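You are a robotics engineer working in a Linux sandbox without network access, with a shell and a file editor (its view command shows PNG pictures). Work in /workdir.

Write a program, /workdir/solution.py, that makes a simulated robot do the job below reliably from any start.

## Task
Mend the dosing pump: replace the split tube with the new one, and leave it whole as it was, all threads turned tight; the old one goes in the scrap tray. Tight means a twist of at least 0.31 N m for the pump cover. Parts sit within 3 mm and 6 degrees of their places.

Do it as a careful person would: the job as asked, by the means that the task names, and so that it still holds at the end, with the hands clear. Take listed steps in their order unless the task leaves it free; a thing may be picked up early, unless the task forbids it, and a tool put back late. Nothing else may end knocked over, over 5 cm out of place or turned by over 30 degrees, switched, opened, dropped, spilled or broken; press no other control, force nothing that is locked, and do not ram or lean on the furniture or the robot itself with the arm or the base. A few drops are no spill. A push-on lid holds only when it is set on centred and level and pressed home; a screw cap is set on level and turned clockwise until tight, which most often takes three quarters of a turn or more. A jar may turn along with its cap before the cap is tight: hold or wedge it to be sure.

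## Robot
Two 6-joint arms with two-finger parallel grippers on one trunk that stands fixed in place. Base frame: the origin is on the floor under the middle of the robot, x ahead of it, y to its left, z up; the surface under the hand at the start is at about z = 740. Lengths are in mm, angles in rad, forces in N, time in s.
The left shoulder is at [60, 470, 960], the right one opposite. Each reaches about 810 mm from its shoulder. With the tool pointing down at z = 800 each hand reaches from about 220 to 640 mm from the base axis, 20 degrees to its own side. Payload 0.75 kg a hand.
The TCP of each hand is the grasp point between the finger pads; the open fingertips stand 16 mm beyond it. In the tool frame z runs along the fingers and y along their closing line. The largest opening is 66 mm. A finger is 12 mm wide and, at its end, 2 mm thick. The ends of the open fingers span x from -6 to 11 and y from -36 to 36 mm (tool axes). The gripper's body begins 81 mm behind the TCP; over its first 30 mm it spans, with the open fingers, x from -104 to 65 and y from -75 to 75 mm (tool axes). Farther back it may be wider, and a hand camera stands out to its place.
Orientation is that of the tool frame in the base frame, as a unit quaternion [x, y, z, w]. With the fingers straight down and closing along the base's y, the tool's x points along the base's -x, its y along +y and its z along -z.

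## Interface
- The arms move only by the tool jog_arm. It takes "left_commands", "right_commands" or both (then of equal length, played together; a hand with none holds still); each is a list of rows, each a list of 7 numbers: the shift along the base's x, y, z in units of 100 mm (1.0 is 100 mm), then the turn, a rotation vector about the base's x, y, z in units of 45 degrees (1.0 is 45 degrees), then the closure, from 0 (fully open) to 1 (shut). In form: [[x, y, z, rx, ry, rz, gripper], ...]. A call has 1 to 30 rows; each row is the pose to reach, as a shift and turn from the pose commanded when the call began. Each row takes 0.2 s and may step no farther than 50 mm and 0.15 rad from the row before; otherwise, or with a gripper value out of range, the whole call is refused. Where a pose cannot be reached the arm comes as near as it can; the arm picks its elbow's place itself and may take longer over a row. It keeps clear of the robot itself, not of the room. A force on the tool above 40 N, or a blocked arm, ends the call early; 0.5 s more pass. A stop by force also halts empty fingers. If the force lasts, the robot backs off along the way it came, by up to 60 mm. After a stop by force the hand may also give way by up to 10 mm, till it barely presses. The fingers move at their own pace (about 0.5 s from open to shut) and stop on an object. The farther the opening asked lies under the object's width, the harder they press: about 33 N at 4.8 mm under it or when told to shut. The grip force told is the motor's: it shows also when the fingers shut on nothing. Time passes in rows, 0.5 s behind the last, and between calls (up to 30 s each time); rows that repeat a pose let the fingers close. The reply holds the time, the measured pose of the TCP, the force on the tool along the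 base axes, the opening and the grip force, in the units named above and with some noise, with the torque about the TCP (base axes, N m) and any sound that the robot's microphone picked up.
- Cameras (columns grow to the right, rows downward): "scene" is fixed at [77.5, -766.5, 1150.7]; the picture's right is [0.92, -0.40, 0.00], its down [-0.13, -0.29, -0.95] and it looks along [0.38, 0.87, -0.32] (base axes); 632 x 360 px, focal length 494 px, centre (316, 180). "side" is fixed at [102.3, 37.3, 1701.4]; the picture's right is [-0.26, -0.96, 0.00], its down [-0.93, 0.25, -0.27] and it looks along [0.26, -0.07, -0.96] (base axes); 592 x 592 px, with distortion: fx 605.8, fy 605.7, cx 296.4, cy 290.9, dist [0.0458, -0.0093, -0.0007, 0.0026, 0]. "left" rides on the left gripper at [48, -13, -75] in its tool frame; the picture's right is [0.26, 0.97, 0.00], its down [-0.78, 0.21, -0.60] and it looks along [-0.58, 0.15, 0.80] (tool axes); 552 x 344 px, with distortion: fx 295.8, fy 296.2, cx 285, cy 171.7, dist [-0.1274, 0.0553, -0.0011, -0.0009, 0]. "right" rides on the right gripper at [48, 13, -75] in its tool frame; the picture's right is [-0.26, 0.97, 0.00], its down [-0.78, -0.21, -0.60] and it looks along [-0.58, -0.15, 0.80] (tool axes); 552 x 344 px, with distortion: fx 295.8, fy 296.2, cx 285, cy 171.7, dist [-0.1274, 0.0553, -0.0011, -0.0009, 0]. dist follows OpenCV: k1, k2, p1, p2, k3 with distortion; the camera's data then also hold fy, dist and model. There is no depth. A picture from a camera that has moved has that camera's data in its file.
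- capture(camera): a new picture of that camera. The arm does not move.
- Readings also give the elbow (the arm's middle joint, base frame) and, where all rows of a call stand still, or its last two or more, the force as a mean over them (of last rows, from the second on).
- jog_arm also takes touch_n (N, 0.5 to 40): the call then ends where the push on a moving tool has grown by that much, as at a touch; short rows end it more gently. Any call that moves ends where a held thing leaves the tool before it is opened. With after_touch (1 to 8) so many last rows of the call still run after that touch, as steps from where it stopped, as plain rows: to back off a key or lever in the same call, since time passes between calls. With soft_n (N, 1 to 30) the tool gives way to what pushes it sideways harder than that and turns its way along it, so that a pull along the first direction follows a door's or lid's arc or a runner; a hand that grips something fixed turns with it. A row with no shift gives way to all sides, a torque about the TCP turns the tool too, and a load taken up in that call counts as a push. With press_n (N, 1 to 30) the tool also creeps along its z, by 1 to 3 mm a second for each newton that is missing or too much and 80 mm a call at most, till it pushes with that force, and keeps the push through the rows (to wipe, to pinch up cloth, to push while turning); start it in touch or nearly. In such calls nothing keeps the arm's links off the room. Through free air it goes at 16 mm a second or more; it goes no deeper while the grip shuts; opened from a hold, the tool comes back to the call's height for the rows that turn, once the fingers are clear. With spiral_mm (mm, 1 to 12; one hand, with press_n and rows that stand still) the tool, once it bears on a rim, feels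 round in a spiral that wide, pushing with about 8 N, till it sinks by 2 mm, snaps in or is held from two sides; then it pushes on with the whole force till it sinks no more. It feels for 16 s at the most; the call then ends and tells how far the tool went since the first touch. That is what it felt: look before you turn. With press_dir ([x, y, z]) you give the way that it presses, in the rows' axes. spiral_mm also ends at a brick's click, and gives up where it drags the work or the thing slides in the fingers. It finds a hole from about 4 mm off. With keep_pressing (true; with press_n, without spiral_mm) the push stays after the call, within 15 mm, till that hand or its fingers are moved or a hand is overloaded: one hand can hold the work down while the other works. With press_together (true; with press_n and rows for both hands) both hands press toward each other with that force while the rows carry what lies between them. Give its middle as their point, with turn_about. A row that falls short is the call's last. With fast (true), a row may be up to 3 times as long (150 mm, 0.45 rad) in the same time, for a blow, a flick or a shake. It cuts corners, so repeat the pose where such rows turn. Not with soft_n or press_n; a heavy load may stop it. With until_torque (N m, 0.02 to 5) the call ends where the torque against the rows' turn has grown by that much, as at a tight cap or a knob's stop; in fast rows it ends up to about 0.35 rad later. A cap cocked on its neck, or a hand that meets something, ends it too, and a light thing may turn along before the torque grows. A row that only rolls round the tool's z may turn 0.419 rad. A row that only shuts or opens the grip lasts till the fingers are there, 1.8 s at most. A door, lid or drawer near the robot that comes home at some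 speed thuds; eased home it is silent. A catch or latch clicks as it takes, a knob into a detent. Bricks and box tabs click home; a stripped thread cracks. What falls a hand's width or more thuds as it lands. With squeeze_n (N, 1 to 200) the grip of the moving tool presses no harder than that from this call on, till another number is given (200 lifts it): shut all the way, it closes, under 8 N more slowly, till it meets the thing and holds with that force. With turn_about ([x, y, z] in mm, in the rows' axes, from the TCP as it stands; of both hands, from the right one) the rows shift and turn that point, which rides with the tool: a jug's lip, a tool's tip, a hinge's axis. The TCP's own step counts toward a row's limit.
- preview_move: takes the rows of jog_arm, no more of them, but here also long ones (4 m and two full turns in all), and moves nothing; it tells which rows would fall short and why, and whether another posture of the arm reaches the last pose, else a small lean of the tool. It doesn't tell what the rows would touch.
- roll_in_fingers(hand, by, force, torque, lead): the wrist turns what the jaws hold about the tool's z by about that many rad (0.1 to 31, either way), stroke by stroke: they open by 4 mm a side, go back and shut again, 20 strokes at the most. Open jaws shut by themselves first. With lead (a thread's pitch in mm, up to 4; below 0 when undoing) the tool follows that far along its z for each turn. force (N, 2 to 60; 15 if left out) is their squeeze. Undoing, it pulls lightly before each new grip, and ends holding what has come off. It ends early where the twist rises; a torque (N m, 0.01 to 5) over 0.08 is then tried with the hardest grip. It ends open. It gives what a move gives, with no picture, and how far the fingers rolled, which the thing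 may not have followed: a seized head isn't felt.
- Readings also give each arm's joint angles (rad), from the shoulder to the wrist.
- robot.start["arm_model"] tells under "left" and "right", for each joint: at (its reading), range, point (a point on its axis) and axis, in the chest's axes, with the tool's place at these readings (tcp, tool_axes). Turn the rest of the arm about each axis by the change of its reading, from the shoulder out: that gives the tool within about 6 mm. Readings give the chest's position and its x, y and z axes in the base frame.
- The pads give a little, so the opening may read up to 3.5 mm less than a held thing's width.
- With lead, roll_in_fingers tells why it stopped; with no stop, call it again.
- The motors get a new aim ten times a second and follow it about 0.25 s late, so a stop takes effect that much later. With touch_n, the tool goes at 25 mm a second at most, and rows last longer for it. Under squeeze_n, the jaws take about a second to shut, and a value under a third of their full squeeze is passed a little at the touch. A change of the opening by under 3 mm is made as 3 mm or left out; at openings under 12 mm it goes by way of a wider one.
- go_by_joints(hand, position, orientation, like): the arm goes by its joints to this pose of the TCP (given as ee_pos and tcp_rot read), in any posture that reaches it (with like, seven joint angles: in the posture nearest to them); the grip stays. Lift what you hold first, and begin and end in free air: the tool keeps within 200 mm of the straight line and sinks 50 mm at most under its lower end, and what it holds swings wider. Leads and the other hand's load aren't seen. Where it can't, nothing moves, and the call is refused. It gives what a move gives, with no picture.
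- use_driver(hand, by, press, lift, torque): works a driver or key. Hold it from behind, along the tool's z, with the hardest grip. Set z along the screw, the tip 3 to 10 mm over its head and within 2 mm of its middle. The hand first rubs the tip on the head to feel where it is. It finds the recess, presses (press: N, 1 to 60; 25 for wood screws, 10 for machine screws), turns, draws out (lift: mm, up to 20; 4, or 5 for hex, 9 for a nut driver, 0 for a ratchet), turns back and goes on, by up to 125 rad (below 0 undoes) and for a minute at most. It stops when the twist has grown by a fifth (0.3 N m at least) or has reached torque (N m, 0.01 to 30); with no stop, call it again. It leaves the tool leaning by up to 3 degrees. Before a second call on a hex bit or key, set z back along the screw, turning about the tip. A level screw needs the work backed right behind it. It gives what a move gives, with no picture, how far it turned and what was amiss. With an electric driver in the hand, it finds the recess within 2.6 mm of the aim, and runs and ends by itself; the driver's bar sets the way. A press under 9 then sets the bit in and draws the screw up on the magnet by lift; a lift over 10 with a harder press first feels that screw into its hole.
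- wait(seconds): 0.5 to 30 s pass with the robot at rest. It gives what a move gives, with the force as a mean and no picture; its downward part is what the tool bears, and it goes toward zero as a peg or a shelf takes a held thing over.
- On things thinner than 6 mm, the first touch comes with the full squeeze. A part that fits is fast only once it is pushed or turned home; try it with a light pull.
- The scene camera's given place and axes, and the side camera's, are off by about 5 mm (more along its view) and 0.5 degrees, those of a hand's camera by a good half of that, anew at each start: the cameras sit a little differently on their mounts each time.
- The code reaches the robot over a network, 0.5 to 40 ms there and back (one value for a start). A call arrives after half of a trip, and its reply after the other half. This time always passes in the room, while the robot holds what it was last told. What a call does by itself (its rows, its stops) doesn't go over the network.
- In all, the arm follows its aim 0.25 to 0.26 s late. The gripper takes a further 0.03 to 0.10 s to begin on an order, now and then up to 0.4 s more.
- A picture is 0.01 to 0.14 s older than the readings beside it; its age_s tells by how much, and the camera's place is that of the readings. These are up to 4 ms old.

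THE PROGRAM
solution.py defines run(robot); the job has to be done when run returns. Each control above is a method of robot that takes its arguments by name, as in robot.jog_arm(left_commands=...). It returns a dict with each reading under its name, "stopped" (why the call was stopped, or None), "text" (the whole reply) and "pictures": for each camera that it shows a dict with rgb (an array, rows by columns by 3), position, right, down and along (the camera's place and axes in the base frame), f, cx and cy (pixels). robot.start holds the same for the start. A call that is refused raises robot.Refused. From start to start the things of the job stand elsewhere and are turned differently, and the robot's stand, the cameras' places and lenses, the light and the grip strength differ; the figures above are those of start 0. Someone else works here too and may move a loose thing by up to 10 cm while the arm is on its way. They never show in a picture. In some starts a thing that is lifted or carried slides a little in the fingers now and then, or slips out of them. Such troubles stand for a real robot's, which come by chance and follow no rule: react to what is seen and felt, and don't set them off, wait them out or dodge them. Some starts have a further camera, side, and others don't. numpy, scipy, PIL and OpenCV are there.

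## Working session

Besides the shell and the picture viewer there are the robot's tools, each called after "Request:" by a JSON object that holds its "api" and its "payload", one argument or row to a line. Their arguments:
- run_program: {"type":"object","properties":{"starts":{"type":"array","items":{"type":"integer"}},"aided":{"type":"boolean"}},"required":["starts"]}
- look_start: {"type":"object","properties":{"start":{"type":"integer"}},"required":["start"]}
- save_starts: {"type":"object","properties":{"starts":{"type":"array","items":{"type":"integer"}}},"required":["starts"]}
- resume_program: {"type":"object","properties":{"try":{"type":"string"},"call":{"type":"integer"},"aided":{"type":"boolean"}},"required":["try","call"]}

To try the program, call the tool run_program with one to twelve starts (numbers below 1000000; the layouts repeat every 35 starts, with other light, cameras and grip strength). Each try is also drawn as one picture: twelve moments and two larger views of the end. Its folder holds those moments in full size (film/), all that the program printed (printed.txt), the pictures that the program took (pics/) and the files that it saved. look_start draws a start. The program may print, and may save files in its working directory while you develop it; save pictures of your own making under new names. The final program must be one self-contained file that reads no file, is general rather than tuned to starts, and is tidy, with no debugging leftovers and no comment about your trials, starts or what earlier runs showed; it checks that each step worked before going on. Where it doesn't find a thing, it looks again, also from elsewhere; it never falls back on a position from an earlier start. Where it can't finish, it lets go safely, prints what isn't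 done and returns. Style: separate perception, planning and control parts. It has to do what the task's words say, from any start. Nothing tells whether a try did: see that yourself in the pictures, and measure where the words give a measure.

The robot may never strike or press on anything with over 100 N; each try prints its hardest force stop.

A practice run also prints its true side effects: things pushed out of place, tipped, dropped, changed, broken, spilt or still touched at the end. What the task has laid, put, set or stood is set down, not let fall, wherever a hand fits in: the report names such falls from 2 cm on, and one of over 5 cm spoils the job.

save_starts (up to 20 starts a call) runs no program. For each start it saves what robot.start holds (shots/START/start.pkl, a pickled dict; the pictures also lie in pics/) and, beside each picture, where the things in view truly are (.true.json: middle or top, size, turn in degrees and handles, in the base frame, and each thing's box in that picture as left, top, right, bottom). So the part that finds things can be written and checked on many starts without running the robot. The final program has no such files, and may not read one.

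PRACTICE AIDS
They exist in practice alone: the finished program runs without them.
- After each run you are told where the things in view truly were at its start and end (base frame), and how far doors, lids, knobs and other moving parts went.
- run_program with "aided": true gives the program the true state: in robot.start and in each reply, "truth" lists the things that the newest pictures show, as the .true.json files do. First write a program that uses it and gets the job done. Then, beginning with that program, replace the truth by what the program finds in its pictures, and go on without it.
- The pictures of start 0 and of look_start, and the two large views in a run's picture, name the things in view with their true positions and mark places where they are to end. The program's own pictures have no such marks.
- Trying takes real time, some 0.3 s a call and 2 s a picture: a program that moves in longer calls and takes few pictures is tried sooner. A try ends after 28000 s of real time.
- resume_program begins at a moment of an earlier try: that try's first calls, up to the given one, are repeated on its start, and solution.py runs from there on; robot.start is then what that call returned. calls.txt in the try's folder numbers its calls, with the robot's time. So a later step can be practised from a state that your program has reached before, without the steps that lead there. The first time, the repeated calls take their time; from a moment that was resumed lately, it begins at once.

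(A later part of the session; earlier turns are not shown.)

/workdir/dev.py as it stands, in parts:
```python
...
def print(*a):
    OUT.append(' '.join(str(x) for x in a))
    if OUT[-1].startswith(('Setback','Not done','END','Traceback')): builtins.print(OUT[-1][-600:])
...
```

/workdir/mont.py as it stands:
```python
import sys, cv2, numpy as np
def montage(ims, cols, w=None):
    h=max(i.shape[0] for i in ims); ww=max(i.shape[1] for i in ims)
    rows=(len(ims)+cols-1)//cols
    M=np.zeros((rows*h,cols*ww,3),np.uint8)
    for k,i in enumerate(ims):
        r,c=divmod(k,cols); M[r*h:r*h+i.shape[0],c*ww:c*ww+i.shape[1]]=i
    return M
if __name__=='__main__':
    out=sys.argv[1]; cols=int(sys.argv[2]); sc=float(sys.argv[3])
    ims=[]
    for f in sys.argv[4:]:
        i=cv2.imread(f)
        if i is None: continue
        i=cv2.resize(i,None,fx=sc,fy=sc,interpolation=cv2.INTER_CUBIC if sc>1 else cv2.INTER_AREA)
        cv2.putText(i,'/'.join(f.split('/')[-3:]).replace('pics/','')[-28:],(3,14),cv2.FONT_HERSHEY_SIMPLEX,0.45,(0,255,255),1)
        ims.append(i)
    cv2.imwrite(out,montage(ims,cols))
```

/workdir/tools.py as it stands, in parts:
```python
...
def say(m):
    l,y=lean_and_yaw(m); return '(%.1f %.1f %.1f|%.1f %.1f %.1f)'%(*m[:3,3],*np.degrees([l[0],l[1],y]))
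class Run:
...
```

```bash
cd /workdir; cat src/5_job.py; cat dev.py; cat tools.py; cat exp/x1.py
```

```text
# =============================================================================
# The job
# =============================================================================

LOOKOUT = pose((25, 0, -65))    # from a grip back to where the camera sees the whole part
HOVER = pose((0, 0, -24))       # from a grip back to where the fingers are just clear
UNDO_TURN = np.radians(395)
TWIST = 0.38                    # N m over the running twist; tight is 0.31


class Job:
    def __init__(self, robot):
        link = Link(robot)
        self.arms = [Arm(link, side) for side in ("left", "right")]
        self.scene = Scene()
        self.arm = None
        self.spots = {}

    # ---- getting about

    def rest(self, arm):
        if arm.pose[2, 3] < 930:
            arm.rise(950 - arm.pose[2, 3])
        arm.travel(aim((300, np.sign(arm.kinematics.shoulder[1]) * 350, 1030)))

    def use(self, arm):
        """Makes an arm the working one; the other keeps out of its way."""
        if arm is not self.arm:
            self.rest(next(other for other in self.arms if other is not arm))
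            self.arm = arm

    def move(self, goal):
        """Takes the working hand up, over everything known, and down to a pose."""
        arm = self.arm
        if self.scene.poses:
            hanging = 20 + (arm.load.handle[2] - arm.load.foot if arm.load else 16)
            safe = self.scene.top(without=arm.load) + hanging
            if arm.pose[2, 3] < safe - 5:
                arm.rise(safe - arm.pose[2, 3])
            if goal[2, 3] < safe - 5:
                arm.travel(moved(goal, (0, 0, safe - goal[2, 3])))
        arm.travel(goal)

    # ---- looking

    def look(self):
        """A picture from the working hand; what it holds is measured anew in it."""
        arm, picture = self.arm, self.arm.look()
        if arm.load:
            self.scene.put(arm.load, arm.pose @ arm.load_pose)
            self.scene.track_held(picture, arm.load, arm.pose)
            arm.load_pose = inverse(arm.pose) @ self.scene.poses[arm.load]
        return picture

    def spot(self, picture, part):
        return part in self.scene.poses and self.scene.track(picture, part) or self.scene.find(picture, part)

    def locate(self, part, near=None):
        """Looks over the table from one place after another till a part is found."""
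        near = self.scene.poses[part][:3, 3] if near is None else near
        holding = self.arm and self.arm.load
        for arm, view in plan_views([self.arm] if holding else self.arms, near)[:12]:
            self.use(arm)
            if not holding:
                arm.open()
            self.move(view)
            if self.scene.find(self.look(), part):
                return
        raise Setback(f"the {part.name} is not to be seen")

    def look_from(self, view, part):
        """Brings the camera to a pose in a part's frame and measures the part from there."""
        arm = self.arm
        for _ in range(4):
            before = self.scene.poses[part]
            self.use(arm)
            self.move(before @ view)
            picture = self.look()
            if not self.spot(picture, part):
                self.locate(part)
            elif length(apply(before, part.middle) - apply(self.scene.poses[part], part.middle)) < 25:
                return picture
        raise Setback(f"the {part.name} does not stay in view")

    def view_pump(self, view):
        """Measures the pump from a pose in its frame, and levels the working arm by it."""
        picture = self.look_from(view, PUMP)
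        correction = self.arm.level(self.scene.poses[PUMP], PUMP_Z)
        self.scene.put(PUMP, correction @ self.scene.poses[PUMP])
        picture.camera = correction @ picture.camera
        return picture

    def offset_in_pump(self, part):
        """Looks at a part and at the pump below it; returns the part's pose in the pump's frame."""
        picture = self.look()
        if not (self.scene.refine(picture, PUMP) or self.spot(picture, PUMP)):
            raise Setback("the pump is not where it was")
        if not (part is self.arm.load or self.spot(picture, part)):
            raise Setback(f"the {part.name} is not where it was")
        return self.scene.in_pump(part)

    # ---- handling

    def grasp(self, part, hold):
        """Closes the last few centimetres on a part and grips it."""
        arm, poses = self.arm, self.scene.poses
        arm.open(part.opening)
        arm.settle(poses[part] @ hold @ HOVER, 2.0, tries=3)
        if not self.scene.refine(self.look(), part):
            raise Setback(f"the {part.name} is not where it was")
        arm.settle(poses[part] @ hold, 1.0, tries=4)
        if not arm.close_on(part, poses[part]):
            raise Setback(f"the fingers missed the {part.name}")

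    def take(self, part, target):
        """Grips a part in a way that suits its target."""
        for _ in range(3):
            before = self.scene.poses[part]
            arm, hold = plan_hold(self.arms, self.scene, part, target)
            self.use(arm)
            arm.open()
            if part in self.scene.mounted:
                picture = self.view_pump(self.scene.in_pump(part) @ hold @ LOOKOUT)
                self.scene.unmount(part)
                if not self.spot(picture, part):
                    continue
            else:
                self.look_from(hold @ LOOKOUT, part)
            change = inverse(before) @ self.scene.poses[part]
            if length(change[:3, 3]) < 25 and length(rotvec(change)) < 0.2:
                return self.grasp(part, hold)
        raise Setback(f"the {part.name} keeps moving")

    def release(self):
        arm = self.arm
        self.scene.put(arm.load, arm.pose @ arm.load_pose)
        arm.open(arm.load.opening)
        arm.rise(30)

    def set_down(self, target):
        """Sets the held part down by touch."""
        arm = self.arm
        arm.go(arm.tool_for(moved(target, (0, 0, 18))))
        for _ in range(3):
            if arm.lower(35) and (arm.pose @ arm.load_pose)[2, 3] < target[2, 3] + 10:
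                break
        self.release()

    def put_aside(self, part):
        target = self.spots[part]
        self.move(self.arm.tool_for(moved(target, (0, 0, 50))))
        self.look()
        self.set_down(target)

    def lower_into_pump(self, part):
        """Lines the held part up over its place and lowers it; starts again where it catches."""
        arm = self.arm

        def tool_at(offset):
            return arm.tool_for(self.scene.poses[PUMP] @ offset)

        self.look_from(arm.tool_for(lifted(48)), PUMP)
        arm.settle(tool_at(lifted(33)), 1.5, tries=2)
        self.offset_in_pump(part)
        for _ in range(5):
            gate, *way = plan_way_in(part, inverse(arm.load_pose))
            for _ in range(3):
                arm.settle(tool_at(gate), 0.7, tries=4)
                if fits(part, inverse(gate) @ self.offset_in_pump(part), 3, slack=1):
                    break
            for offset in way:
                arm.go(tool_at(offset))
            if sits(part, self.offset_in_pump(part)):
                return
        raise Setback(f"the {part.name} does not go into its place")

    def install(self, part):
        arm, hold = plan_hold(self.arms, self.scene, part, self.scene.poses[PUMP])
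        self.use(arm)
        arm.open()
        self.view_pump(hold @ LOOKOUT)
        self.take(part, self.scene.poses[PUMP])
        self.lower_into_pump(part)
        hold = inverse(self.arm.load_pose)
        self.release()
        self.arm.open()
        self.arm.travel(self.scene.poses[part] @ hold @ LOOKOUT)
        if not sits(part, self.offset_in_pump(part)):
            raise Setback(f"the {part.name} does not sit in its place")
        self.scene.mounted.append(part)

    def nearest_arm(self):
        return min(self.arms, key=lambda arm: arm.kinematics.span(aim(self.scene.poses[PUMP][:3, 3])))

    def turn_cover(self, angle, **options):
        """Grips the cover's wing and turns it as far toward an angle as the wrist goes.

        Returns the angle that it turned, and whether the turn was stopped.
        """
        arm, scene, direction = self.arm, self.scene, np.sign(angle)
        hold = inverse(scene.poses[COVER]) @ plan_wing_grip(arm, scene.poses[COVER], direction)
        arm.open()
        picture = self.view_pump(scene.in_pump(COVER) @ hold @ LOOKOUT)
        if not scene.track(picture, COVER):
            raise Setback("the cover is not on the pump")
        self.grasp(COVER, inverse(scene.poses[COVER]) @ plan_wing_grip(arm, scene.poses[COVER], direction))
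        start = arm.joints[5]
        if direction < 0:
            arm.send([moved(arm.command, (0, 0, -3))])
        stopped = arm.roll(direction * min(abs(angle), ROLL_LIMIT + direction * start), PITCH, **options)
        return start - arm.joints[5], bool(stopped)

    def twist(self):
        self.arm.send([self.arm.command], rest=2)
        return self.arm.reading("moment")[2]

    # ---- the steps

    def survey(self):
        self.locate(PUMP, near=np.array([430, 0]))
        for arm in (self.arm, *(arm for arm in self.arms if arm is not self.arm)):
            self.use(arm)
            x, y, _ = self.scene.poses[PUMP][:3, 3]
            self.view_pump(inverse(self.scene.poses[PUMP]) @ aim((x - 70, y + 0.2 * arm.kinematics.shoulder[1], 980)))
        for part, side in ((SCRAP_TRAY, -1), (NEW_TUBE, 1)):
            self.locate(part, near=apply(self.scene.poses[PUMP], (-150 * side, -30, 0)))
        side = np.sign(self.nearest_arm().kinematics.shoulder[1])
        tray = self.scene.poses[SCRAP_TRAY]
        for part, y in ((COVER, -50), (ROTOR, 60)):
            x, y, _ = apply(tray, (124 if side < 0 else -426, y, 0))
            self.spots[part] = upright((x, y, TABLE_Z - part.foot), yaw_of(self.scene.poses[PUMP]))

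    def unscrew_cover(self):
        self.use(self.nearest_arm())
        left = UNDO_TURN
        for _ in range(6):
            left -= self.turn_cover(left)[0]
            self.release()
            if left < 0.15:
                return
        raise Setback("the cover does not turn")

    def remove_cover(self):
        self.spots[COVER][:3, :3] = turn((0, 0, yaw_of(self.scene.poses[COVER])))
        self.take(COVER, self.spots[COVER])
        self.arm.go(moved(self.arm.pose, (0, 0, 9)))
        if self.offset_in_pump(COVER)[2, 3] < THREAD_START + 3:
            raise Setback("the cover is still on its thread")
        self.put_aside(COVER)

    def remove_rotor(self):
        """The rollers pinch the tube and lift it along; it drops back when the rotor is twisted."""
        self.take(ROTOR, self.spots[ROTOR])
        arm, scene = self.arm, self.scene
        if length(scene.in_pump(ROTOR)[:3, 3]) < 10:
            scene.unmount(OLD_TUBE)
            raised = scene.poses[PUMP] @ lifted(21.5)
            arm.settle(arm.tool_for(raised), 1.0, tries=3)
            sense = np.sign(arm.joints[5])
            for angle in (0.8 * sense, 0):
                arm.go(arm.kinematics.within_reach(arm.tool_for(raised @ lifted(0, angle))))
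            arm.go(moved(arm.pose, (0, 0, 20)))
            self.look()
        self.put_aside(ROTOR)

    def scrap_old_tube(self):
        def target():
            tray = self.scene.poses[SCRAP_TRAY]
            flipped = abs(wrap(yaw_of(tray) - yaw_of(self.scene.poses[OLD_TUBE]))) > np.pi / 2
            return tray @ lifted(4, np.pi * flipped) @ pose((0, 29, 0))

        self.take(OLD_TUBE, target())
        self.arm.go(moved(self.arm.pose, (0, 0, 30)))
        self.look_from(inverse(self.scene.poses[SCRAP_TRAY]) @ self.arm.tool_for(moved(target(), (0, 0, 110))),
                       SCRAP_TRAY)
        self.arm.travel(self.arm.tool_for(moved(target(), (0, 0, 45))))
        self.set_down(target())

    def tighten_cover(self):
        arm, turned = self.arm, 0.0
        while turned > -3 * np.pi:
            angle, stopped = self.turn_cover(-2 * np.pi, step=0.08, until_torque=0.35)
            turned += angle
            if stopped:
                for _ in range(8):
                    if self.twist() > TWIST + 0.2:
                        break
                    arm.roll(-0.02)
                self.release()
                return
            self.release()
        raise Setback("the cover does not get tight")

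    # ---- running

    def let_go(self):
        """Frees the working hand without letting anything fall."""
        arm = self.arm
        if arm and arm.load:
            arm.lower(max(arm.pose[2, 3] - TABLE_Z, 10))
            self.release()
        elif arm:
            arm.open(min(max(arm.opening, 34), FULL_OPENING))
            arm.rise(30)

    def attempt(self, step):
        for _ in range(4):
            try:
                step()
                return True
            except Setback as setback:
                print(f"Setback: {setback}.")
                try:
                    self.let_go()
                except Setback as further:
                    print(f"Setback: {further}.")
        return False

    def run(self):
        steps = [("find the parts", self.survey),
                 ("unscrew the cover", self.unscrew_cover),
                 ("set the cover aside", self.remove_cover),
                 ("set the rotor aside", self.remove_rotor),
                 ("put the split tube in the scrap tray", self.scrap_old_tube),
                 ("fit the new tube", lambda: self.install(NEW_TUBE)),
                 ("fit the rotor", lambda: self.install(ROTOR)),
                 ("set the cover on", lambda: self.install(COVER)),
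                 ("tighten the cover", self.tighten_cover)]
        while steps and self.attempt(steps[0][1]):
            print(f"Done: {steps.pop(0)[0]}.")
        for name, _ in steps:
            print(f"Not done: {name}.")
        if self.arm:
            self.attempt(lambda: self.rest(self.arm))


def fits(part, offset, height, slack):
    """Whether a part's pose in the pump's frame is centred, level and no higher than given."""
    aside = max(length(offset[:2, 3]), abs(apply(offset, part.handle * (1, 1, 0))[0]))
    return aside < slack and offset[2, 3] < height and tilt_of(offset) < np.radians(1.5 * slack)


def sits(part, offset):
    return fits(part, offset, (THREAD_START if part is COVER else 0) + 2.2, slack=2.4)


def run(robot):
    Job(robot).run()


# ======================= dev only =======================
import pickle, time, traceback
np.set_printoptions(suppress=True,precision=2,linewidth=200)
import builtins
OUT=[]
def print(*a):
    OUT.append(' '.join(str(x) for x in a))
    if OUT[-1].startswith(('Setback','Not done','END','Traceback')): builtins.print(OUT[-1][-600:])
TRUTH={}; LOG=[]; MOVES=[]; FITS=[]; N=[0]; SEEN=[{}]; JOB=[None]; T0=time.time()
NAMES={PUMP:'dosing pump',SCRAP_TRAY:'scrap tray',OLD_TUBE:'split tube',NEW_TUBE:'new tube',ROTOR:'pump rotor',COVER:'pump cover'}
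def true_pose(part,T):
    t=T.get(NAMES[part])
    if not t: return None
    dz,dy={PUMP:(18,15),SCRAP_TRAY:(-15,0),OLD_TUBE:(-15,28),NEW_TUBE:(-15,28),ROTOR:(-18,0),COVER:(-42.5,0)}[part]
    return upright(np.add(t['centre'],(0,0,dz)),np.radians(t['yaw']))@pose((0,dy,0))
def say(m):
    l,y=lean_and_yaw(m); return '(%.1f %.1f %.1f|%.1f %.1f %.1f)'%(*m[:3,3],*np.degrees([l[0],l[1],y]))
def saytool(m): return say(m@pose(rotation=TOOL_DOWN))
def tsay(part):
    t=SEEN[0].get(NAMES[part]); 
    return 'T'+say(true_pose(part,SEEN[0])).split('|')[0].replace('.0','')+'|t%d y%d)'%(t['tilt'],t['yaw']) if t else 'T-'
def trel(part):
    a,b=true_pose(PUMP,TRUTH),true_pose(part,TRUTH)
    if a is None or b is None: return ''
    r=inverse(a)@b; return 'T(%.0f %.0f %.0f|t%d y%.0f)'%(*r[:3,3],TRUTH[NAMES[part]]['tilt'],np.degrees(yaw_of(r)))
def wrapm(cls,name):
    def deco(f):
        old=getattr(cls,name); setattr(cls,name,lambda self,*a,**k:f(old,self,*a,**k)); return f
    return deco
@wrapm(Link,'call')
def _(old,self,name,**k):
    r=old(self,name,**k); N[0]+=1
    if name=='capture':
        SEEN[0]={t['name']:t for t in r.get('truth',[]) if 'centre' in t}; TRUTH.update(SEEN[0])
    extra=[l for l in r['text'].split('\n') if l and not l.startswith(('left_','right_','chest','time_s','left joints','right joints','stopped','picture','truth','stops so far'))]
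    if r.get('stopped'): print(f'[{N[0]}] STOP',r['stopped'][:60] if 'as much as was asked' in r['stopped'] and N[0]>70 else r['stopped'][:400])
    if extra and name!='capture': print(f'[{N[0]}] TEXT',extra)
    return r
@wrapm(Arm,'look')
def _(old,self):
    p=old(self); p.n=N[0]; j=JOB[0]
    LOG.append(dict(n=N[0],side=self.side,camera=p.camera,mount=self.mount,opening=self.opening,truth=SEEN[0],poses={k.name:v for k,v in j.scene.poses.items()},mounted=[k.name for k in j.scene.mounted],load=self.load and self.load.name,joints=self.joints,errors=self.reading_errors,data={k:v for k,v in self.link.readings['pictures'][self.side].items() if k!='rgb'}))
    return p
@wrapm(Arm,'send')
def _(old,self,commands,rest=1,**k):
    a=(self.side,self.commanded_joints(),self.joints,self.slack.copy())
    try: return old(self,commands,rest,**k)
    finally: MOVES.append(a+(self.commanded_joints(),self.joints,self.link.readings['stopped'],len(commands),self.load and self.load.name,N[0],self.reading('ft_force'),self.reading('moment'),self.kinematics.sag(self.joints)-self.kinematics.sag(a[2])))
def show(arm,tag):
    print(f'[{N[0]}] {tag} {arm.side[0]}',saytool(arm.pose),'s%d'%arm.kinematics.span(arm.pose),'F',*np.round(arm.reading('ft_force')).astype(int),'M',*arm.reading('moment'),'w',arm.opening)
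@wrapm(Arm,'settle')
def _(old,self,goal,tol,tries=5):
    n=N[0]; old(self,goal,tol,tries); g=self.kinematics.within_reach(goal)
    print('   settle',N[0]-n,'tol',tol,(g[:3,3]-self.pose[:3,3]).round(1),np.degrees(length(rotvec(g@inverse(self.pose)))).round(1))
for _n in ('close_on','roll','lower'):
    @wrapm(Arm,_n)
    def _(old,self,*a,_n=_n,**k):
        r=old(self,*a,**k); show(self,_n); return r
@wrapm(Arm,'level')
def _(old,self,seen,h):
    r=old(self,seen,h); print('   level',self.side,(self.reading_errors*1000).round()); return r
@wrapm(Scene,'fit')
def _(old,self,picture,part,guess,search,frame=None):
    f=old(self,picture,part,guess,search,frame); FITS.append((picture.n,part.name,guess,search and tuple(search),frame,tuple(f)))
    if VERBOSE[0]: print(f'   fit{picture.n} {part.name} r{search.reaches[0]} {f.share:.2f}/{f.edges}',say(f.pose),tsay(part))
    return f
VERBOSE=[True]
@wrapm(Job,'offset_in_pump')
def _(old,self,part):
    VERBOSE[0]=False; n=len(FITS)
    try: r=old(self,part)
    finally: VERBOSE[0]=True
    print(f'[{N[0]}] rel {part.name}',say(r),trel(part),*['%.2f'%f[5][2] for f in FITS[n:]],'F',*np.round(self.arm.reading('ft_force')).astype(int)); return r
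@wrapm(Job,'twist')
def _(old,self,*a):
    r=old(self,*a); print('   twist',r); return r
_plan=plan_hold
def plan_hold(arms,scene,part,target):
    arm,hold=_plan(arms,scene,part,target); print('   plan',part.name,arm.side,saytool(hold),[int(arm.kinematics.span(p@hold)) for p in (scene.poses[part],target)]); return arm,hold
if TRUTH_FIND:
    @wrapm(Scene,'find')
    def _(old,self,picture,part):
        g=true_pose(part,SEEN[0])
        if g is None: return False
        if not picture.contains(flat(apply(inverse(picture.camera)@g,part.middle))): return False
        best=None
        for dx,dy in ((0,0),(12,0),(-12,0),(0,12),(0,-12),(15,15),(-15,15),(15,-15),(-15,-15)):
            VERBOSE[0]=False; f=self.fit(picture,part,moved(g,(dx,dy,0)),WIDE); VERBOSE[0]=True
            if best is None or f.share*f.edges>best.share*best.edges: best=f
            if f.share>0.7: break
        print(f'   find{picture.n} {part.name} {best.share:.2f}/{best.edges}',say(best.pose),tsay(part))
        if best.share>0.45 and best.edges>=30: self.put(part,best.pose); return True
        return False
def run(robot):
    try:
        JOB[0]=Job(robot); print('mounts',[a.mount[:3,3] for a in JOB[0].arms]); JOB[0].run()
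    except Exception: print(traceback.format_exc())
    finally:
        pickle.dump(dict(log=LOG,moves=MOVES,fits=FITS),open('log.pkl','wb')); print('END',N[0],'calls',JOB[0].arms[0].link.readings['time_s'],'s; cpu',round(time.process_time()),*[p.name+trel(p) for p in (NEW_TUBE,ROTOR,COVER)])
        open('dev.txt','w').write('\n'.join(OUT)+'\n')
import pickle,sys,glob,os,cv2,numpy as np
from prog import *
from mont import montage
np.set_printoptions(suppress=True,precision=2,linewidth=200)
PARTS={p.name:p for p in (PUMP,SCRAP_TRAY,OLD_TUBE,NEW_TUBE,ROTOR,COVER)}
NAMES={PUMP:'dosing pump',SCRAP_TRAY:'scrap tray',OLD_TUBE:'split tube',NEW_TUBE:'new tube',ROTOR:'pump rotor',COVER:'pump cover'}
def true_pose(part,T):
    t=T.get(NAMES[part])
    if not t: return None
    dz,dy={PUMP:(18,15),SCRAP_TRAY:(-15,0),OLD_TUBE:(-15,28),NEW_TUBE:(-15,28),ROTOR:(-18,0),COVER:(-42.5,0)}[part]
    return upright(np.add(t['centre'],(0,0,dz)),np.radians(t['yaw']))@pose((0,dy,0))
def say(m):
    l,y=lean_and_yaw(m); return '(%.1f %.1f %.1f|%.1f %.1f %.1f)'%(*m[:3,3],*np.degrees([l[0],l[1],y]))
class Run:
    def __init__(s,name):
        s.dir=glob.glob(f'runs/{name}')[0]; d=pickle.load(open(s.dir+'/log.pkl','rb')); s.log={e['n']:e for e in d['log']}; s.fits=d['fits']; s.moves=d['moves']; s.name=s.dir[5:]
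        s.files=dict(zip(s.log,sorted((f for f in glob.glob(s.dir+'/pics/*.png') if '/000_' not in f),key=lambda f:int(os.path.basename(f).split('_')[0]))))
    def picture(s,n):
        e=s.log[n]; rgb=cv2.imread(s.files[n])[...,::-1]; tool=inverse(e['mount'])
        p=Picture(dict(e['data'],rgb=rgb),e['camera'],placed_fingers(BLADES,tool,e['opening'])+placed_fingers(KNUCKLES,tool,e['opening'])); p.n=n; p.rgb=rgb; p.e=e
        return p
    def scene(s,n,after=True):
        e=s.log[n]; sc=Scene(); sc.poses={PARTS[k]:v for k,v in e['poses'].items()}; sc.mounted=[PARTS[k] for k in e['mounted']]
        if after:
            for f in s.fits:
                if f[0]==n and f[5][2]>0.3: sc.put(PARTS[f[1]],f[5][0])
        return sc
def draw(p,poses,s=1.5,crop=None,label='',gamma=0.75):
    rgb=p.shades@np.linalg.inv(OPPONENT).T
    im=cv2.resize(np.clip((np.clip(rgb,0,2)*0.85)**gamma*255,0,255).astype(np.uint8)[...,::-1],None,fx=s,fy=s,interpolation=cv2.INTER_CUBIC)
    bodies=[(k.shape,inverse(p.camera)@m) for k,m in poses.items()]
    for b in bodies:
        o=visible_outline(p,[b],[q for q in bodies if q is not b]+p.fingers)
        for q in (p.pixels(flat(o.points))+0.5)*s-0.5: cv2.circle(im,tuple(int(v) for v in np.round(q*16)),14,(0,255,0),-1,cv2.LINE_AA,4)
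    if crop: x,y,w,h=[int(v*s) for v in crop]; im=im[y:y+h,x:x+w].copy()
    cv2.putText(im,label,(3,14),cv2.FONT_HERSHEY_SIMPLEX,0.5,(0,255,255),1)
    return im
if __name__=='__main__':
    # tools.py cols scale [crop=x,y,w,h] run:n,n,n ...
    cols=int(sys.argv[1]); sc=float(sys.argv[2]); ims=[]; crop=None; raw=False
    for a in sys.argv[3:]:
        if a.startswith('crop='): crop=[int(v) for v in a[5:].split(',')]; continue
        if a=='raw': raw=not raw; continue
        name,ns=a.split(':'); r=Run(name)
        for n in map(int,ns.split(',')): ims.append(draw(r.picture(n),{} if raw else r.scene(n).poses,sc,crop,f'{r.name}:{n}'))
    cv2.imwrite('v/a.png',montage(ims,cols))
def _rr(self):
    self.take(ROTOR, self.spots[ROTOR]); arm,scene=self.arm,self.scene
    scene.unmount(OLD_TUBE)
    def rep(t):
        VERBOSE[0]=False; self.look(); VERBOSE[0]=True; show(arm,t); print('      R',say(scene.in_pump(ROTOR)),trel(ROTOR),'tube',trel(OLD_TUBE),'pump',tsay(PUMP))
    rep('gripped'); H=arm.load_pose.copy()
    raised=scene.poses[PUMP]@lifted(22.5)
    arm.settle(raised@inverse(H),1.0,tries=4); rep('raised')
    sense=np.sign(arm.joints[5])
    for a in (5,10,15,20,25,30,40,50,60,75,90):
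        arm.go(arm.kinematics.within_reach(raised@lifted(0,np.radians(a)*sense)@inverse(H))); rep(str(a))
    arm.go(raised@inverse(H)); rep('back')
    arm.go(moved(arm.pose,(0,0,20))); rep('up')
    if TRUTH['split tube']['centre'][2]>835: raise SystemExit
    self.put_aside(ROTOR)
Job.remove_rotor=_rr
```

```bash
cd /workdir; ls runs; cut -c1-200 runs/016_start0/dev.txt | sed -n '1,400p' | grep -v "^   fit" | sed -n '20,110p'
```

```text
003_start0
004_start0
005_start0
006_start0
006_start1
006_start2
007_start0
008_start0
009_start0
010_start0
011_start0
012_start0
013_start0
014_start0
014_start23
015_start0
015_start23
016_start0
016_start23
   plan cover right (0.0 0.0 64.0|0.0 5.0 0.0) [555, 328]
   level right [ 0.  2.  2. -4. 23.  0.]
   settle 2 tol 2.0 [ 0.7 -1.  -0. ] 0.4
   settle 2 tol 1.0 [-0.9  0.  -0.7] 0.3
[53] close_on r (364.9 -14.9 872.0|4.4 2.5 -60.0) s551 F -1 -4 4 M 0.0 -0.02 -0.11 w 11.0
[55] rel cover (0.9 -0.6 9.3|-0.2 -0.4 32.9) T(-0 -1 10|t0 y33) 0.88 0.89 0.66 F 0 0 -6
[61] STOP stopped in row 6 (right hand): the force on the tool changed by as much as was asked; the commanded pose now lies on the row's line, as far along as the tool got
[61] lower r (348.7 -325.8 780.7|4.0 3.1 -59.1) s327 F -2 -1 1 M 0.01 -0.28 0.04 w 11.0
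Done: set the cover aside.
   plan rotor right (0.0 0.0 37.0|0.0 0.0 0.0) [554, 427]
   level right [  0.   2.   2. -10.  23.   0.]
   settle 1 tol 2.0 [-0.3  1.5  1.9] 0.3
   settle 2 tol 1.0 [-0.1 -0.4  0.7] 0.5
[73] close_on r (366.7 -14.7 843.2|0.3 -0.1 -93.3) s554 F -3 -4 1 M -0.07 0.07 -0.15 w 21.0
[74] gripped r (366.7 -14.7 843.2|0.3 -0.1 -93.3) s554 F -3 -4 1 M -0.07 0.07 -0.15 w 21.0
      R (-0.9 1.0 0.7|0.1 2.5 -0.8) T(-0 -0 0|t0 y0) tube T(-1 1 0|t0 y0) pump T(370 -15.3 807|t0 y-91)
   settle 1 tol 1.0 [-0.3  0.6  0.6] 0.2
[76] raised r (366.1 -14.6 864.4|-2.4 0.2 -92.7) s565 F -8 -13 -1 M 0.1 -0.04 -0.01 w 21.0
      R (0.4 0.4 21.0|-0.1 -2.1 -0.1) T(-0 -1 21|t3 y1) tube T(1 0 21|t3 y1) pump T(370 -15.3 807|t0 y-91)
[78] 5 r (363.9 -13.1 864.4|-2.4 0.1 -87.2) s565 F 3 5 -2 M -0.09 0.0 -0.11 w 21.0
      R (-1.0 -2.0 21.0|-0.2 -2.1 5.4) T(-1 -3 21|t3 y7) tube T(-1 -2 21|t3 y6) pump T(370 -15.3 807|t0 y-91)
[80] 10 r (364.2 -12.6 864.2|-2.1 -0.1 -82.8) s564 F 8 15 -1 M -0.04 0.09 -0.37 w 21.0
      R (-1.7 -1.4 20.8|-0.4 -1.8 10.0) T(-2 -2 21|t3 y9) tube T(-2 -1 21|t3 y9) pump T(370 -15.3 807|t0 y-91)
[82] 15 r (364.4 -13.5 864.3|-1.9 -0.7 -77.6) s562 F 2 6 -4 M 0.2 0.0 -0.28 w 20.8
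      R (-0.9 -0.9 20.9|-0.8 -1.9 15.7) T(-2 -2 21|t3 y9) tube T(-2 -1 21|t3 y9) pump T(370 -15.3 807|t0 y-91)
[84] 20 r (364.6 -14.5 864.5|-2.4 -0.8 -71.9) s563 F -8 -11 -2 M 0.17 -0.07 -0.24 w 20.5
      R (0.4 -0.6 21.1|-3.2 -3.1 23.1) T(-2 -2 21|t3 y9) tube T(-2 -1 21|t3 y9) pump T(370 -15.3 807|t0 y-91)
[86] 25 r (365.2 -14.9 864.4|-2.4 -0.9 -67.3) s562 F 8 14 0 M -0.05 0.09 -0.11 w 20.2
      R (0.8 0.1 21.0|-7.0 -4.8 35.8) T(-1 -2 21|t3 y10) tube T(-3 1 11|t23 y4) pump T(370 -15.3 807|t0 y-91)
[88] 30 r (368.4 -17.4 863.5|-2.3 -1.1 -62.6) s561 F 9 15 -2 M -0.1 0.04 -0.14 w 20.2
      R (3.1 3.5 20.1|-8.8 -6.4 90.0) T(1 1 20|t3 y15) tube T(-1 1 4|t8 y3) pump T(370 -15.3 807|t0 y-91)
[90] 40 r (368.2 -17.4 863.3|-2.1 -1.0 -52.6) s561 F 8 13 -2 M -0.07 0.0 -0.08 w 20.2
      R (3.0 3.3 19.9|-8.1 -7.9 123.4) T(1 1 20|t3 y25) tube T(-1 1 4|t8 y3) pump T(370 -15.3 807|t0 y-91)
[92] 50 r (364.5 -14.4 865.5|-1.4 -2.0 -42.0) s558 F 10 15 -1 M -0.07 0.11 -0.12 w 20.2
      R (-0.3 0.0 22.1|-5.9 -8.8 156.0) T(-2 -3 22|t3 y35) tube T(-1 1 4|t8 y3) pump T(370 -15.3 807|t0 y-91)
[94] 60 r (362.7 -16.6 863.4|-1.8 -1.6 -32.2) s556 F 2 3 -3 M 0.1 -0.07 -0.13 w 20.2
      R (2.3 -2.0 20.0|-4.9 -10.4 -179.2) T(-0 -5 20|t3 y45) tube T(-1 1 4|t8 y3) pump T(370 -15.3 807|t0 y-91)
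[96] 75 r (362.7 -14.6 865.5|-0.5 -2.1 -16.9) s554 F 8 12 -2 M -0.07 0.03 -0.1 w 20.2
      R (-0.5 -1.8 22.1|-0.0 -0.0 169.5) T(-2 -5 22|t3 y60) tube T(-1 1 4|t8 y3) pump T(370 -15.3 807|t0 y-91)
[98] 90 r (363.7 -15.9 865.2|0.1 -2.5 -2.2) s551 F 9 15 -1 M -0.11 0.03 -0.09 w 20.2
      R (0.4 -0.4 21.8|nan nan nan) T(-0 -4 22|t3 y75) tube T(-1 1 4|t8 y3) pump T(370 -15.3 807|t0 y-91)
[100] back r (365.2 -14.7 868.6|-2.4 0.5 -91.7) s566 F -5 -8 0 M -0.12 0.02 0.13 w 20.2
      R (nan nan nan|nan nan nan) T(-2 -2 25|t3 y-14) tube T(-1 1 4|t8 y3) pump T(370 -15.3 807|t0 y-91)
[102] up r (364.4 -16.5 886.7|-2.8 0.9 -91.9) s570 F 0 0 -5 M 0.09 -0.06 0.09 w 20.2
      R (nan nan nan|nan nan nan) T(-1 -3 43|t3 y-15) tube T(-1 1 4|t8 y3) pump T(370 -15.3 807|t0 y-91)
Traceback (most recent call last):
  File "solution.py", line 1293, in run
    JOB[0]=Job(robot); print('mounts',[a.mount[:3,3] for a in JOB[0].arms]); JOB[0].run()
                                                                             ~~~~~~~~~~^^
  File "solution.py", line 1175, in run
    while steps and self.attempt(steps[0][1]):
                    ~~~~~~~~~~~~^^^^^^^^^^^^^
  File "solution.py", line 1155, in attempt
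    step()
    ~~~~^^
  File "solution.py", line 1312, in _rr
    self.put_aside(ROTOR)
    ~~~~~~~~~~~~~~^^^^^^^
  File "solution.py", line 997, in put_aside
    self.move(self.arm.tool_for(moved(target, (0, 0, 50))))
    ~~~~~~~~~^^^^^^^^^^^^^^^^^^^^^^^^^^^^^^^^^^^^^^^^^^^^^^
  File "solution.py", line 888, in move
    arm.travel(goal)
    ~~~~~~~~~~^^^^^^
  File "solution.py", line 801, in travel
    stopped = self.go(self.kinematics.within_reach(goal))
  File "solution.py", line 793, in go
    change = kinematics.solve(goal @ inverse(self.pose) @ kinematics.forward(actual), actual) - actual
             ~~~~~~~~~~~~~~~~^^^^^^^^^^^^^^^^^^^^^^^^^^^^^^^^^^^^^^^^^^^^^^^^^^^^^^^^^^^^^^^^
  File "solution.py", line 565, in solve
    for waypoint in self.path(self.forward(joints), goal, 200, 0.8):
                    ~~~~~~~~~^^^^^^^^^^^^^^^^^^^^^^^^^^^^^^^^^^^^^^
  File "solution.py", line 588, in path
    count = int(max((length(way) + WRIST * tipping) / step, (tipping + abs(last_yaw - yaw)) / angle)) + 1
            ~~~^^^^^^^^^^^^^^^^^^^^^^^^^^^^^^^^^^^^^^^^^^^^^^^^^^^^^^^^^^^^^^^^^^^^^^^^^^^^^^^^^^^^^^
ValueError: cannot convert float NaN to integer

END 103 calls 139.1 s; cpu 5 new tubeT(-129 -15 -62|t0 y3) rotorT(-1 -3 43|t3 y-15) coverT(307 -5 -86|t0 y33)
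```

```bash
cd /workdir; cut -c1-200 runs/016_start23/dev.txt | tail -50
```

```text
   fit5 pump r30 0.61/313 (468.4 -42.3 794.3|-5.0 -1.0 -84.6) T(467 -25.2 807|t0 y-87)
   level right [  0.  -7.  -6.  76. -34.   0.]
   fit8 pump r30 0.87/301 (461.9 -22.8 803.2|1.1 0.5 -90.2) T(467 -25.2 807|t0 y-87)
   level left [  0.  -1.  -2.   6. -17.   0.]
   find11 scrap tray 0.96/102 (390.7 -178.8 742.2|-0.1 0.6 -89.5) T(390 -187 745|t0 y-91)
   find14 new tube 0.95/204 (364.6 141.1 748.5|0.3 1.5 79.7) T(360.3 142.9 745|t0 y82)
Done: find the parts.
   fit17 pump r30 0.75/540 (464.5 -11.2 808.7|-0.2 -0.1 -84.7) T(467 -25.2 807|t0 y-87)
   level right [  0.  -5.  -5.  80. -39.   0.]
   fit17 cover r30 1.00/88 (462.5 -11.4 805.3|-0.8 1.5 -84.9) T(467 -25 806.5|t0 y-87)
   fit17 cover r30 1.00/87 (464.2 -10.6 805.4|-0.0 0.0 -84.9) T(467 -25 806.5|t0 y-87)
   settle 1 tol 2.0 [-0.4 -1.4  0.7] 0.6
   fit20 cover r8 0.94/125 (464.2 -10.0 806.2|0.0 0.0 -85.0) T(467 -25 806.5|t0 y-87)
   settle 4 tol 1.0 [-0.9 -0.2 -0.6] 0.4
[25] close_on r (464.2 -9.3 873.3|5.1 -4.2 -84.9) s600 F -6 -8 1 M -0.03 0.36 -0.12 w 11.5
[27] roll r (466.1 -9.3 875.8|6.5 -4.3 -143.0) s598 F -3 -4 -4 M -0.25 0.1 -0.16 w 11.1
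   fit34 pump r30 0.77/460 (462.7 -9.2 806.8|0.2 0.3 -84.2) T(467 -24.2 807|t0 y-87)
   level right [  0.  -5.  -5.  73. -39.   0.]
   fit34 cover r30 1.00/85 (464.7 -9.5 808.7|0.2 0.4 -143.2) T(466 -24 810.5|t0 y-145)
   fit34 cover r30 1.00/86 (465.1 -9.8 808.6|-0.0 0.0 -143.2) T(466 -24 810.5|t0 y-145)
   settle 2 tol 2.0 [-0.7 -0.3  1.6] 0.4
   fit38 cover r8 0.79/126 (466.2 -11.0 808.9|-0.0 -0.0 -143.5) T(466 -24 810.5|t0 y-145)
   settle 4 tol 1.0 [ 1.6 -0.3 -0.3] 0.3
[43] close_on r (464.6 -11.5 873.6|5.1 -4.7 36.6) s597 F 0 -1 0 M -0.07 -0.14 0.08 w 10.9
[44] roll r (463.1 -12.5 875.3|4.3 -3.4 128.8) s601 F 8 10 8 M -0.05 0.47 -0.15 w 11.2
Done: unscrew the cover.
   plan cover right (0.0 0.0 64.0|0.0 15.0 0.0) [593, 338]
   fit51 pump r30 0.77/510 (465.8 -16.8 806.8|0.3 -0.3 -84.8) T(466 -24.2 807|t0 y-87)
   level right [  0.  -6.  -5.  74. -32.   0.]
   fit51 cover r30 1.00/43 (472.1 -18.3 811.7|-0.7 -8.3 -51.9) T(466 -25 810.5|t0 y-54)
   fit51 cover r30 1.00/77 (464.2 -19.1 809.5|0.0 -0.0 -52.1) T(466 -25 810.5|t0 y-54)
   settle 3 tol 2.0 [1.6 1.9 8.9] 0.7
   fit56 cover r8 0.75/132 (466.2 -16.5 811.6|-0.0 0.0 -51.4) T(466 -25 810.5|t0 y-54)
   settle 4 tol 1.0 [1.9 1.7 1.1] 0.7
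[61] close_on r (465.7 -18.4 876.5|14.3 7.1 -50.8) s598 F 7 7 0 M 0.08 -0.02 0.03 w 10.9
   find63 pump 0.31/536 (465.9 -13.7 813.7|-0.0 -4.6 -85.5) T(466 -24.2 807|t0 y-87)
Setback: the pump is not where it was.
[64] STOP stopped in row 4 (right hand): the force on the tool changed by as much as was asked; the commanded pose now lies on the row's line, as far along as the tool got
[64] lower r (466.0 -18.3 875.9|14.2 7.2 -51.1) s599 F -8 -8 -2 M 0.14 -0.14 -0.02 w 10.9
Setback: no hand can move the cover.
Setback: no hand can move the cover.
Setback: no hand can move the cover.
Not done: set the cover aside.
Not done: set the rotor aside.
Not done: put the split tube in the scrap tray.
Not done: fit the new tube.
Not done: fit the rotor.
Not done: set the cover on.
Not done: tighten the cover.
END 70 calls 115.7 s; cpu 6 new tubeT(-172 -97 -62|t0 y169) rotorT(1 1 0|t0 y-0) coverT(3 -2 12|t3 y34)
```

```bash
cd /workdir; for r in 014_start0 014_start23 015_start0 015_start23; do echo "== $r"; f=runs/$r/dev.txt; [ -f $f ] || f=runs/$r/printed.txt; grep -n -A22 -m1 "plan rotor" $f | cut -c1-170; done
```

```text
== 014_start0
== 014_start23
== 015_start0
36:   plan rotor right (0.0 0.0 37.0|0.0 0.0 0.0) [548, 423]
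37-   fit64 pump r30 0.83/626 (361.9 -22.2 807.9|-1.1 0.8 -92.5) T(370 -15.3 807|t0 y-91)
38-   level right [  0.   2.   2. -11.  24.   0.]
39-   fit65 rotor r30 1.00/116 (366.1 -15.0 809.2|2.4 -0.5 -93.0) T(370 -15 807|t0 y-91)
40-   settle 1 tol 2.0 [-0.4  1.3  1.4] 0.5
41-   fit68 rotor r8 0.99/143 (366.7 -14.9 808.3|2.4 -0.5 -93.3) T(370 -15 807|t0 y-91)
42-   settle 4 tol 1.0 [1.1 1.  2.9] 0.5
43-[73] close_on r (366.2 -17.7 842.7|2.4 -0.2 -93.4) s545 F 8 13 -1 M -0.14 0.13 -0.04 w 21.0
44-   settle 1 tol 1.0 [0.8 0.4 0.3] 0.3
45-   fit78 rotor r10 0.89/149 (368.4 -14.0 847.8|-3.8 0.1 -92.3) T(371 -13 847|t4 y-112)
46-   fit82 rotor r10 0.89/158 (461.4 -330.4 792.8|1.2 -0.3 -89.1) T(466 -330 795|t1 y-109)
47-[84] STOP stopped in row 7 (right hand): the force on the tool changed by as much as was asked; the commanded pose now lies on the row's line, as far along as t
48-[84] lower r (460.3 -334.2 773.6|3.5 0.1 -89.1) s419 F 1 0 2 M -0.06 0.06 -0.01 w 20.2
49-Done: set the rotor aside.
50-   plan split tube right (0.0 -71.8 26.0|0.0 0.0 0.0) [518, 415]
51-   fit90 pump r30 0.58/561 (366.5 -17.2 807.5|-0.1 0.0 -92.4) T(370 -15.3 807|t0 y-91)
52-   level right [  0.   3.   3. -11.  21.   0.]
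53-   fit91 split tube r30 0.91/281 (368.2 -16.4 811.9|7.8 -0.6 -97.8) T(371.8 -16.9 811|t8 y-96)
54-   settle 1 tol 2.0 [ 0.7 -0.3  0.4] 0.6
55-   fit94 split tube r8 0.86/284 (368.4 -16.4 811.7|7.8 -0.7 -97.6) T(371.8 -16.9 811|t8 y-96)
56-   settle 1 tol 1.0 [-0.2  0.4 -0.2] 0.6
57-[96] close_on r (296.3 -10.3 837.9|7.9 -0.6 -97.7) s497 F 0 1 5 M 0.0 0.03 -0.18 w 13.8
58-   fit100 split tube r10 0.93/233 (428.8 -189.1 855.6|0.9 2.6 -90.7) T(434 -188 858|t3 y-90)
== 015_start23
36:   plan rotor right (0.0 0.0 37.0|0.0 20.0 0.0) [576, 404]
37-   fit70 pump r30 0.81/662 (472.0 -5.1 809.7|0.9 -1.6 -85.3) T(467 -25.2 807|t0 y-87)
38-   level right [  0.  -4.  -4.  79. -36.   0.]
39-   fit71 rotor r30 0.87/87 (463.5 -9.7 809.6|-0.5 0.5 -84.1) T(467 -25 807|t0 y-87)
40-   settle 2 tol 2.0 [ 1.  -0.1  3.5] 0.2
41-   fit75 rotor r8 0.85/135 (463.3 -10.7 807.7|-0.4 0.5 -84.1) T(467 -25 807|t0 y-87)
42-   settle 1 tol 1.0 [-0.6  0.1 -1.1] 0.3
43-[77] close_on r (464.8 -9.4 846.0|19.8 2.6 -84.1) s575 F -8 -8 2 M -0.16 0.06 0.02 w 19.6
44-   settle 2 tol 1.0 [-0.9  0.1  0.5] 0.1
45-   fit83 rotor r10 0.69/120 (470.6 -16.1 844.1|5.3 -0.2 -85.1) T(474 -33 845|t8 y-93)
46-   fit87 rotor r10 0.85/127 (459.4 -353.4 801.0|2.8 -0.7 -85.8) T(452 -369 799|t3 y-93)
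47-[88] STOP stopped in row 4 (right hand): the force on the tool passed its limit at 47 N (the readings are from after the stop); the commanded pose is now the me
48-[88] TEXT ['stops so far: 1, the hardest at 47 N']
49-[89] STOP stopped in row 3 (right hand): the force on the tool changed by as much as was asked; the commanded pose now lies on the row's line, as far along as t
50-[89] TEXT ['stops so far: 1, the hardest at 47 N']
51-[89] lower r (466.1 -349.7 838.1|13.8 -1.7 -86.3) s413 F -2 0 -1 M -0.01 -0.18 0.0 w 18.8
52-[90] STOP stopped in row 3 (right hand): the force on the tool changed by as much as was asked; the commanded pose now lies on the row's line, as far along as t
53-[90] TEXT ['stops so far: 1, the hardest at 47 N']
54-[90] lower r (467.3 -350.2 837.8|13.8 -2.2 -86.4) s412 F 2 0 -1 M -0.15 -0.17 -0.03 w 18.8
55-[91] STOP stopped in row 4 (right hand): the force on the tool changed by as much as was asked; the commanded pose now lies on the row's line, as far along as t
56-[91] TEXT ['stops so far: 1, the hardest at 47 N']
57-[91] lower r (469.3 -349.5 837.8|13.9 -2.5 -86.2) s413 F 2 0 0 M -0.05 -0.16 -0.01 w 18.8
58-[92] TEXT ['stops so far: 1, the hardest at 47 N']
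```

```bash
cd /workdir; python3 tools.py 3 1.2 raw crop=90,60,400,284 016_start0:68,74,76,84,86,88 && echo ok
```

```text
Traceback (most recent call last):
  File "/workdir/tools.py", line 45, in <module>
    for n in map(int,ns.split(',')): ims.append(draw(r.picture(n),{} if raw else r.scene(n).poses,sc,crop,f'{r.name}:{n}'))
                                                     ~~~~~~~~~^^^
  File "/workdir/tools.py", line 19, in picture
    e=s.log[n]; rgb=cv2.imread(s.files[n])[...,::-1]; tool=inverse(e['mount'])
      ~~~~~^^^
KeyError: 68
```

```bash
cd /workdir; python3 -c "
from tools import *
r=Run('016_start0'); print(list(r.log))"; python3 tools.py 3 1.6 raw crop=130,60,330,250 016_start0:67,70,74,84,86,88 && echo ok
```

```text
[3, 5, 8, 10, 13, 16, 19, 31, 35, 46, 50, 55, 59, 67, 70, 74, 76, 78, 80, 82, 84, 86, 88, 90, 92, 94, 96, 98, 100, 102]
ok
```

View /workdir/v/a.png

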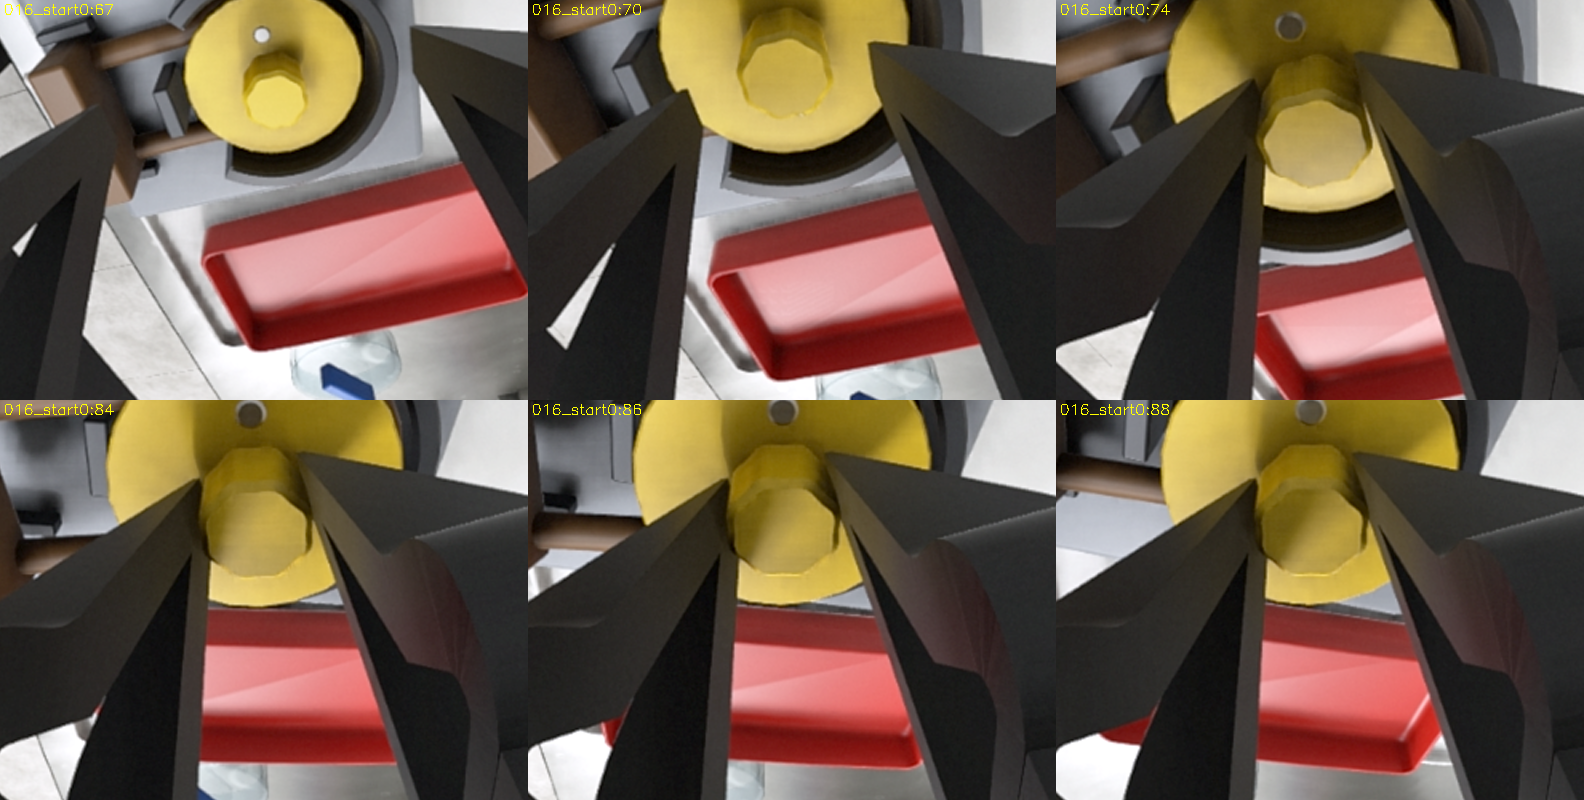

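```bash
cd /workdir; python3 -c "
from tools import *
r=Run('016_start23')
for f in r.fits:
    if f[0] in (56,63): print(f[0],f[1],say(f[2]),f[3][0][0],say(f[5][0]),f[5][1:])
"| head -12;  python3 tools.py 2 1.5 016_start23:51,63 raw 016_start23:56,63 && echo ok
```

```text
56 cover (464.2 -19.1 809.5|0.0 -0.0 -52.1) 8 (466.2 -16.5 811.6|-0.0 0.0 -51.4) (132, np.float64(0.75))
63 cover (465.2 -19.3 817.4|-0.5 0.4 -51.2) 14 (461.4 -16.9 819.6|-0.4 0.2 -50.5) (73, np.float64(0.958904109589041))
63 cover (465.2 -19.3 817.4|-0.5 0.4 -51.2) 14 (457.5 -12.2 821.8|4.0 4.2 -51.3) (73, np.float64(0.958904109589041))
63 pump (463.9 -18.5 806.9|-0.0 -0.0 -84.7) 8 (464.4 -17.8 808.2|-0.1 0.0 -84.3) (528, np.float64(0.20454545454545456))
63 pump (463.9 -18.5 806.9|-0.0 -0.0 -84.7) 30 (466.0 -13.7 813.7|-0.0 -4.6 -85.6) (535, np.float64(0.31401869158878504))
63 pump (466.0 -24.2 807.0|0.0 0.0 -87.0) 30 (461.5 -20.8 801.6|16.6 2.1 -93.4) (473, np.float64(0.2452431289640592))
63 pump (478.0 -24.2 807.0|0.0 0.0 -87.0) 30 (479.2 -14.8 815.3|9.7 -5.4 -88.6) (470, np.float64(0.20638297872340425))
63 pump (454.0 -24.2 807.0|0.0 0.0 -87.0) 30 (455.6 -19.5 791.0|5.9 10.3 -89.8) (458, np.float64(0.2096069868995633))
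63 pump (466.0 -12.2 807.0|0.0 0.0 -87.0) 30 (465.9 -13.7 813.7|-0.0 -4.6 -85.5) (536, np.float64(0.31156716417910446))
63 pump (466.0 -36.2 807.0|0.0 0.0 -87.0) 30 (466.4 -21.9 810.4|13.4 13.7 -90.2) (471, np.float64(0.1932059447983015))
63 pump (481.0 -9.2 807.0|0.0 0.0 -87.0) 30 (479.9 -11.6 819.9|2.3 -9.5 -85.0) (536, np.float64(0.19962686567164178))
63 pump (451.0 -9.2 807.0|0.0 0.0 -87.0) 30 (456.2 -11.1 804.3|-9.2 -15.3 -76.1) (502, np.float64(0.18725099601593626))
ok
```

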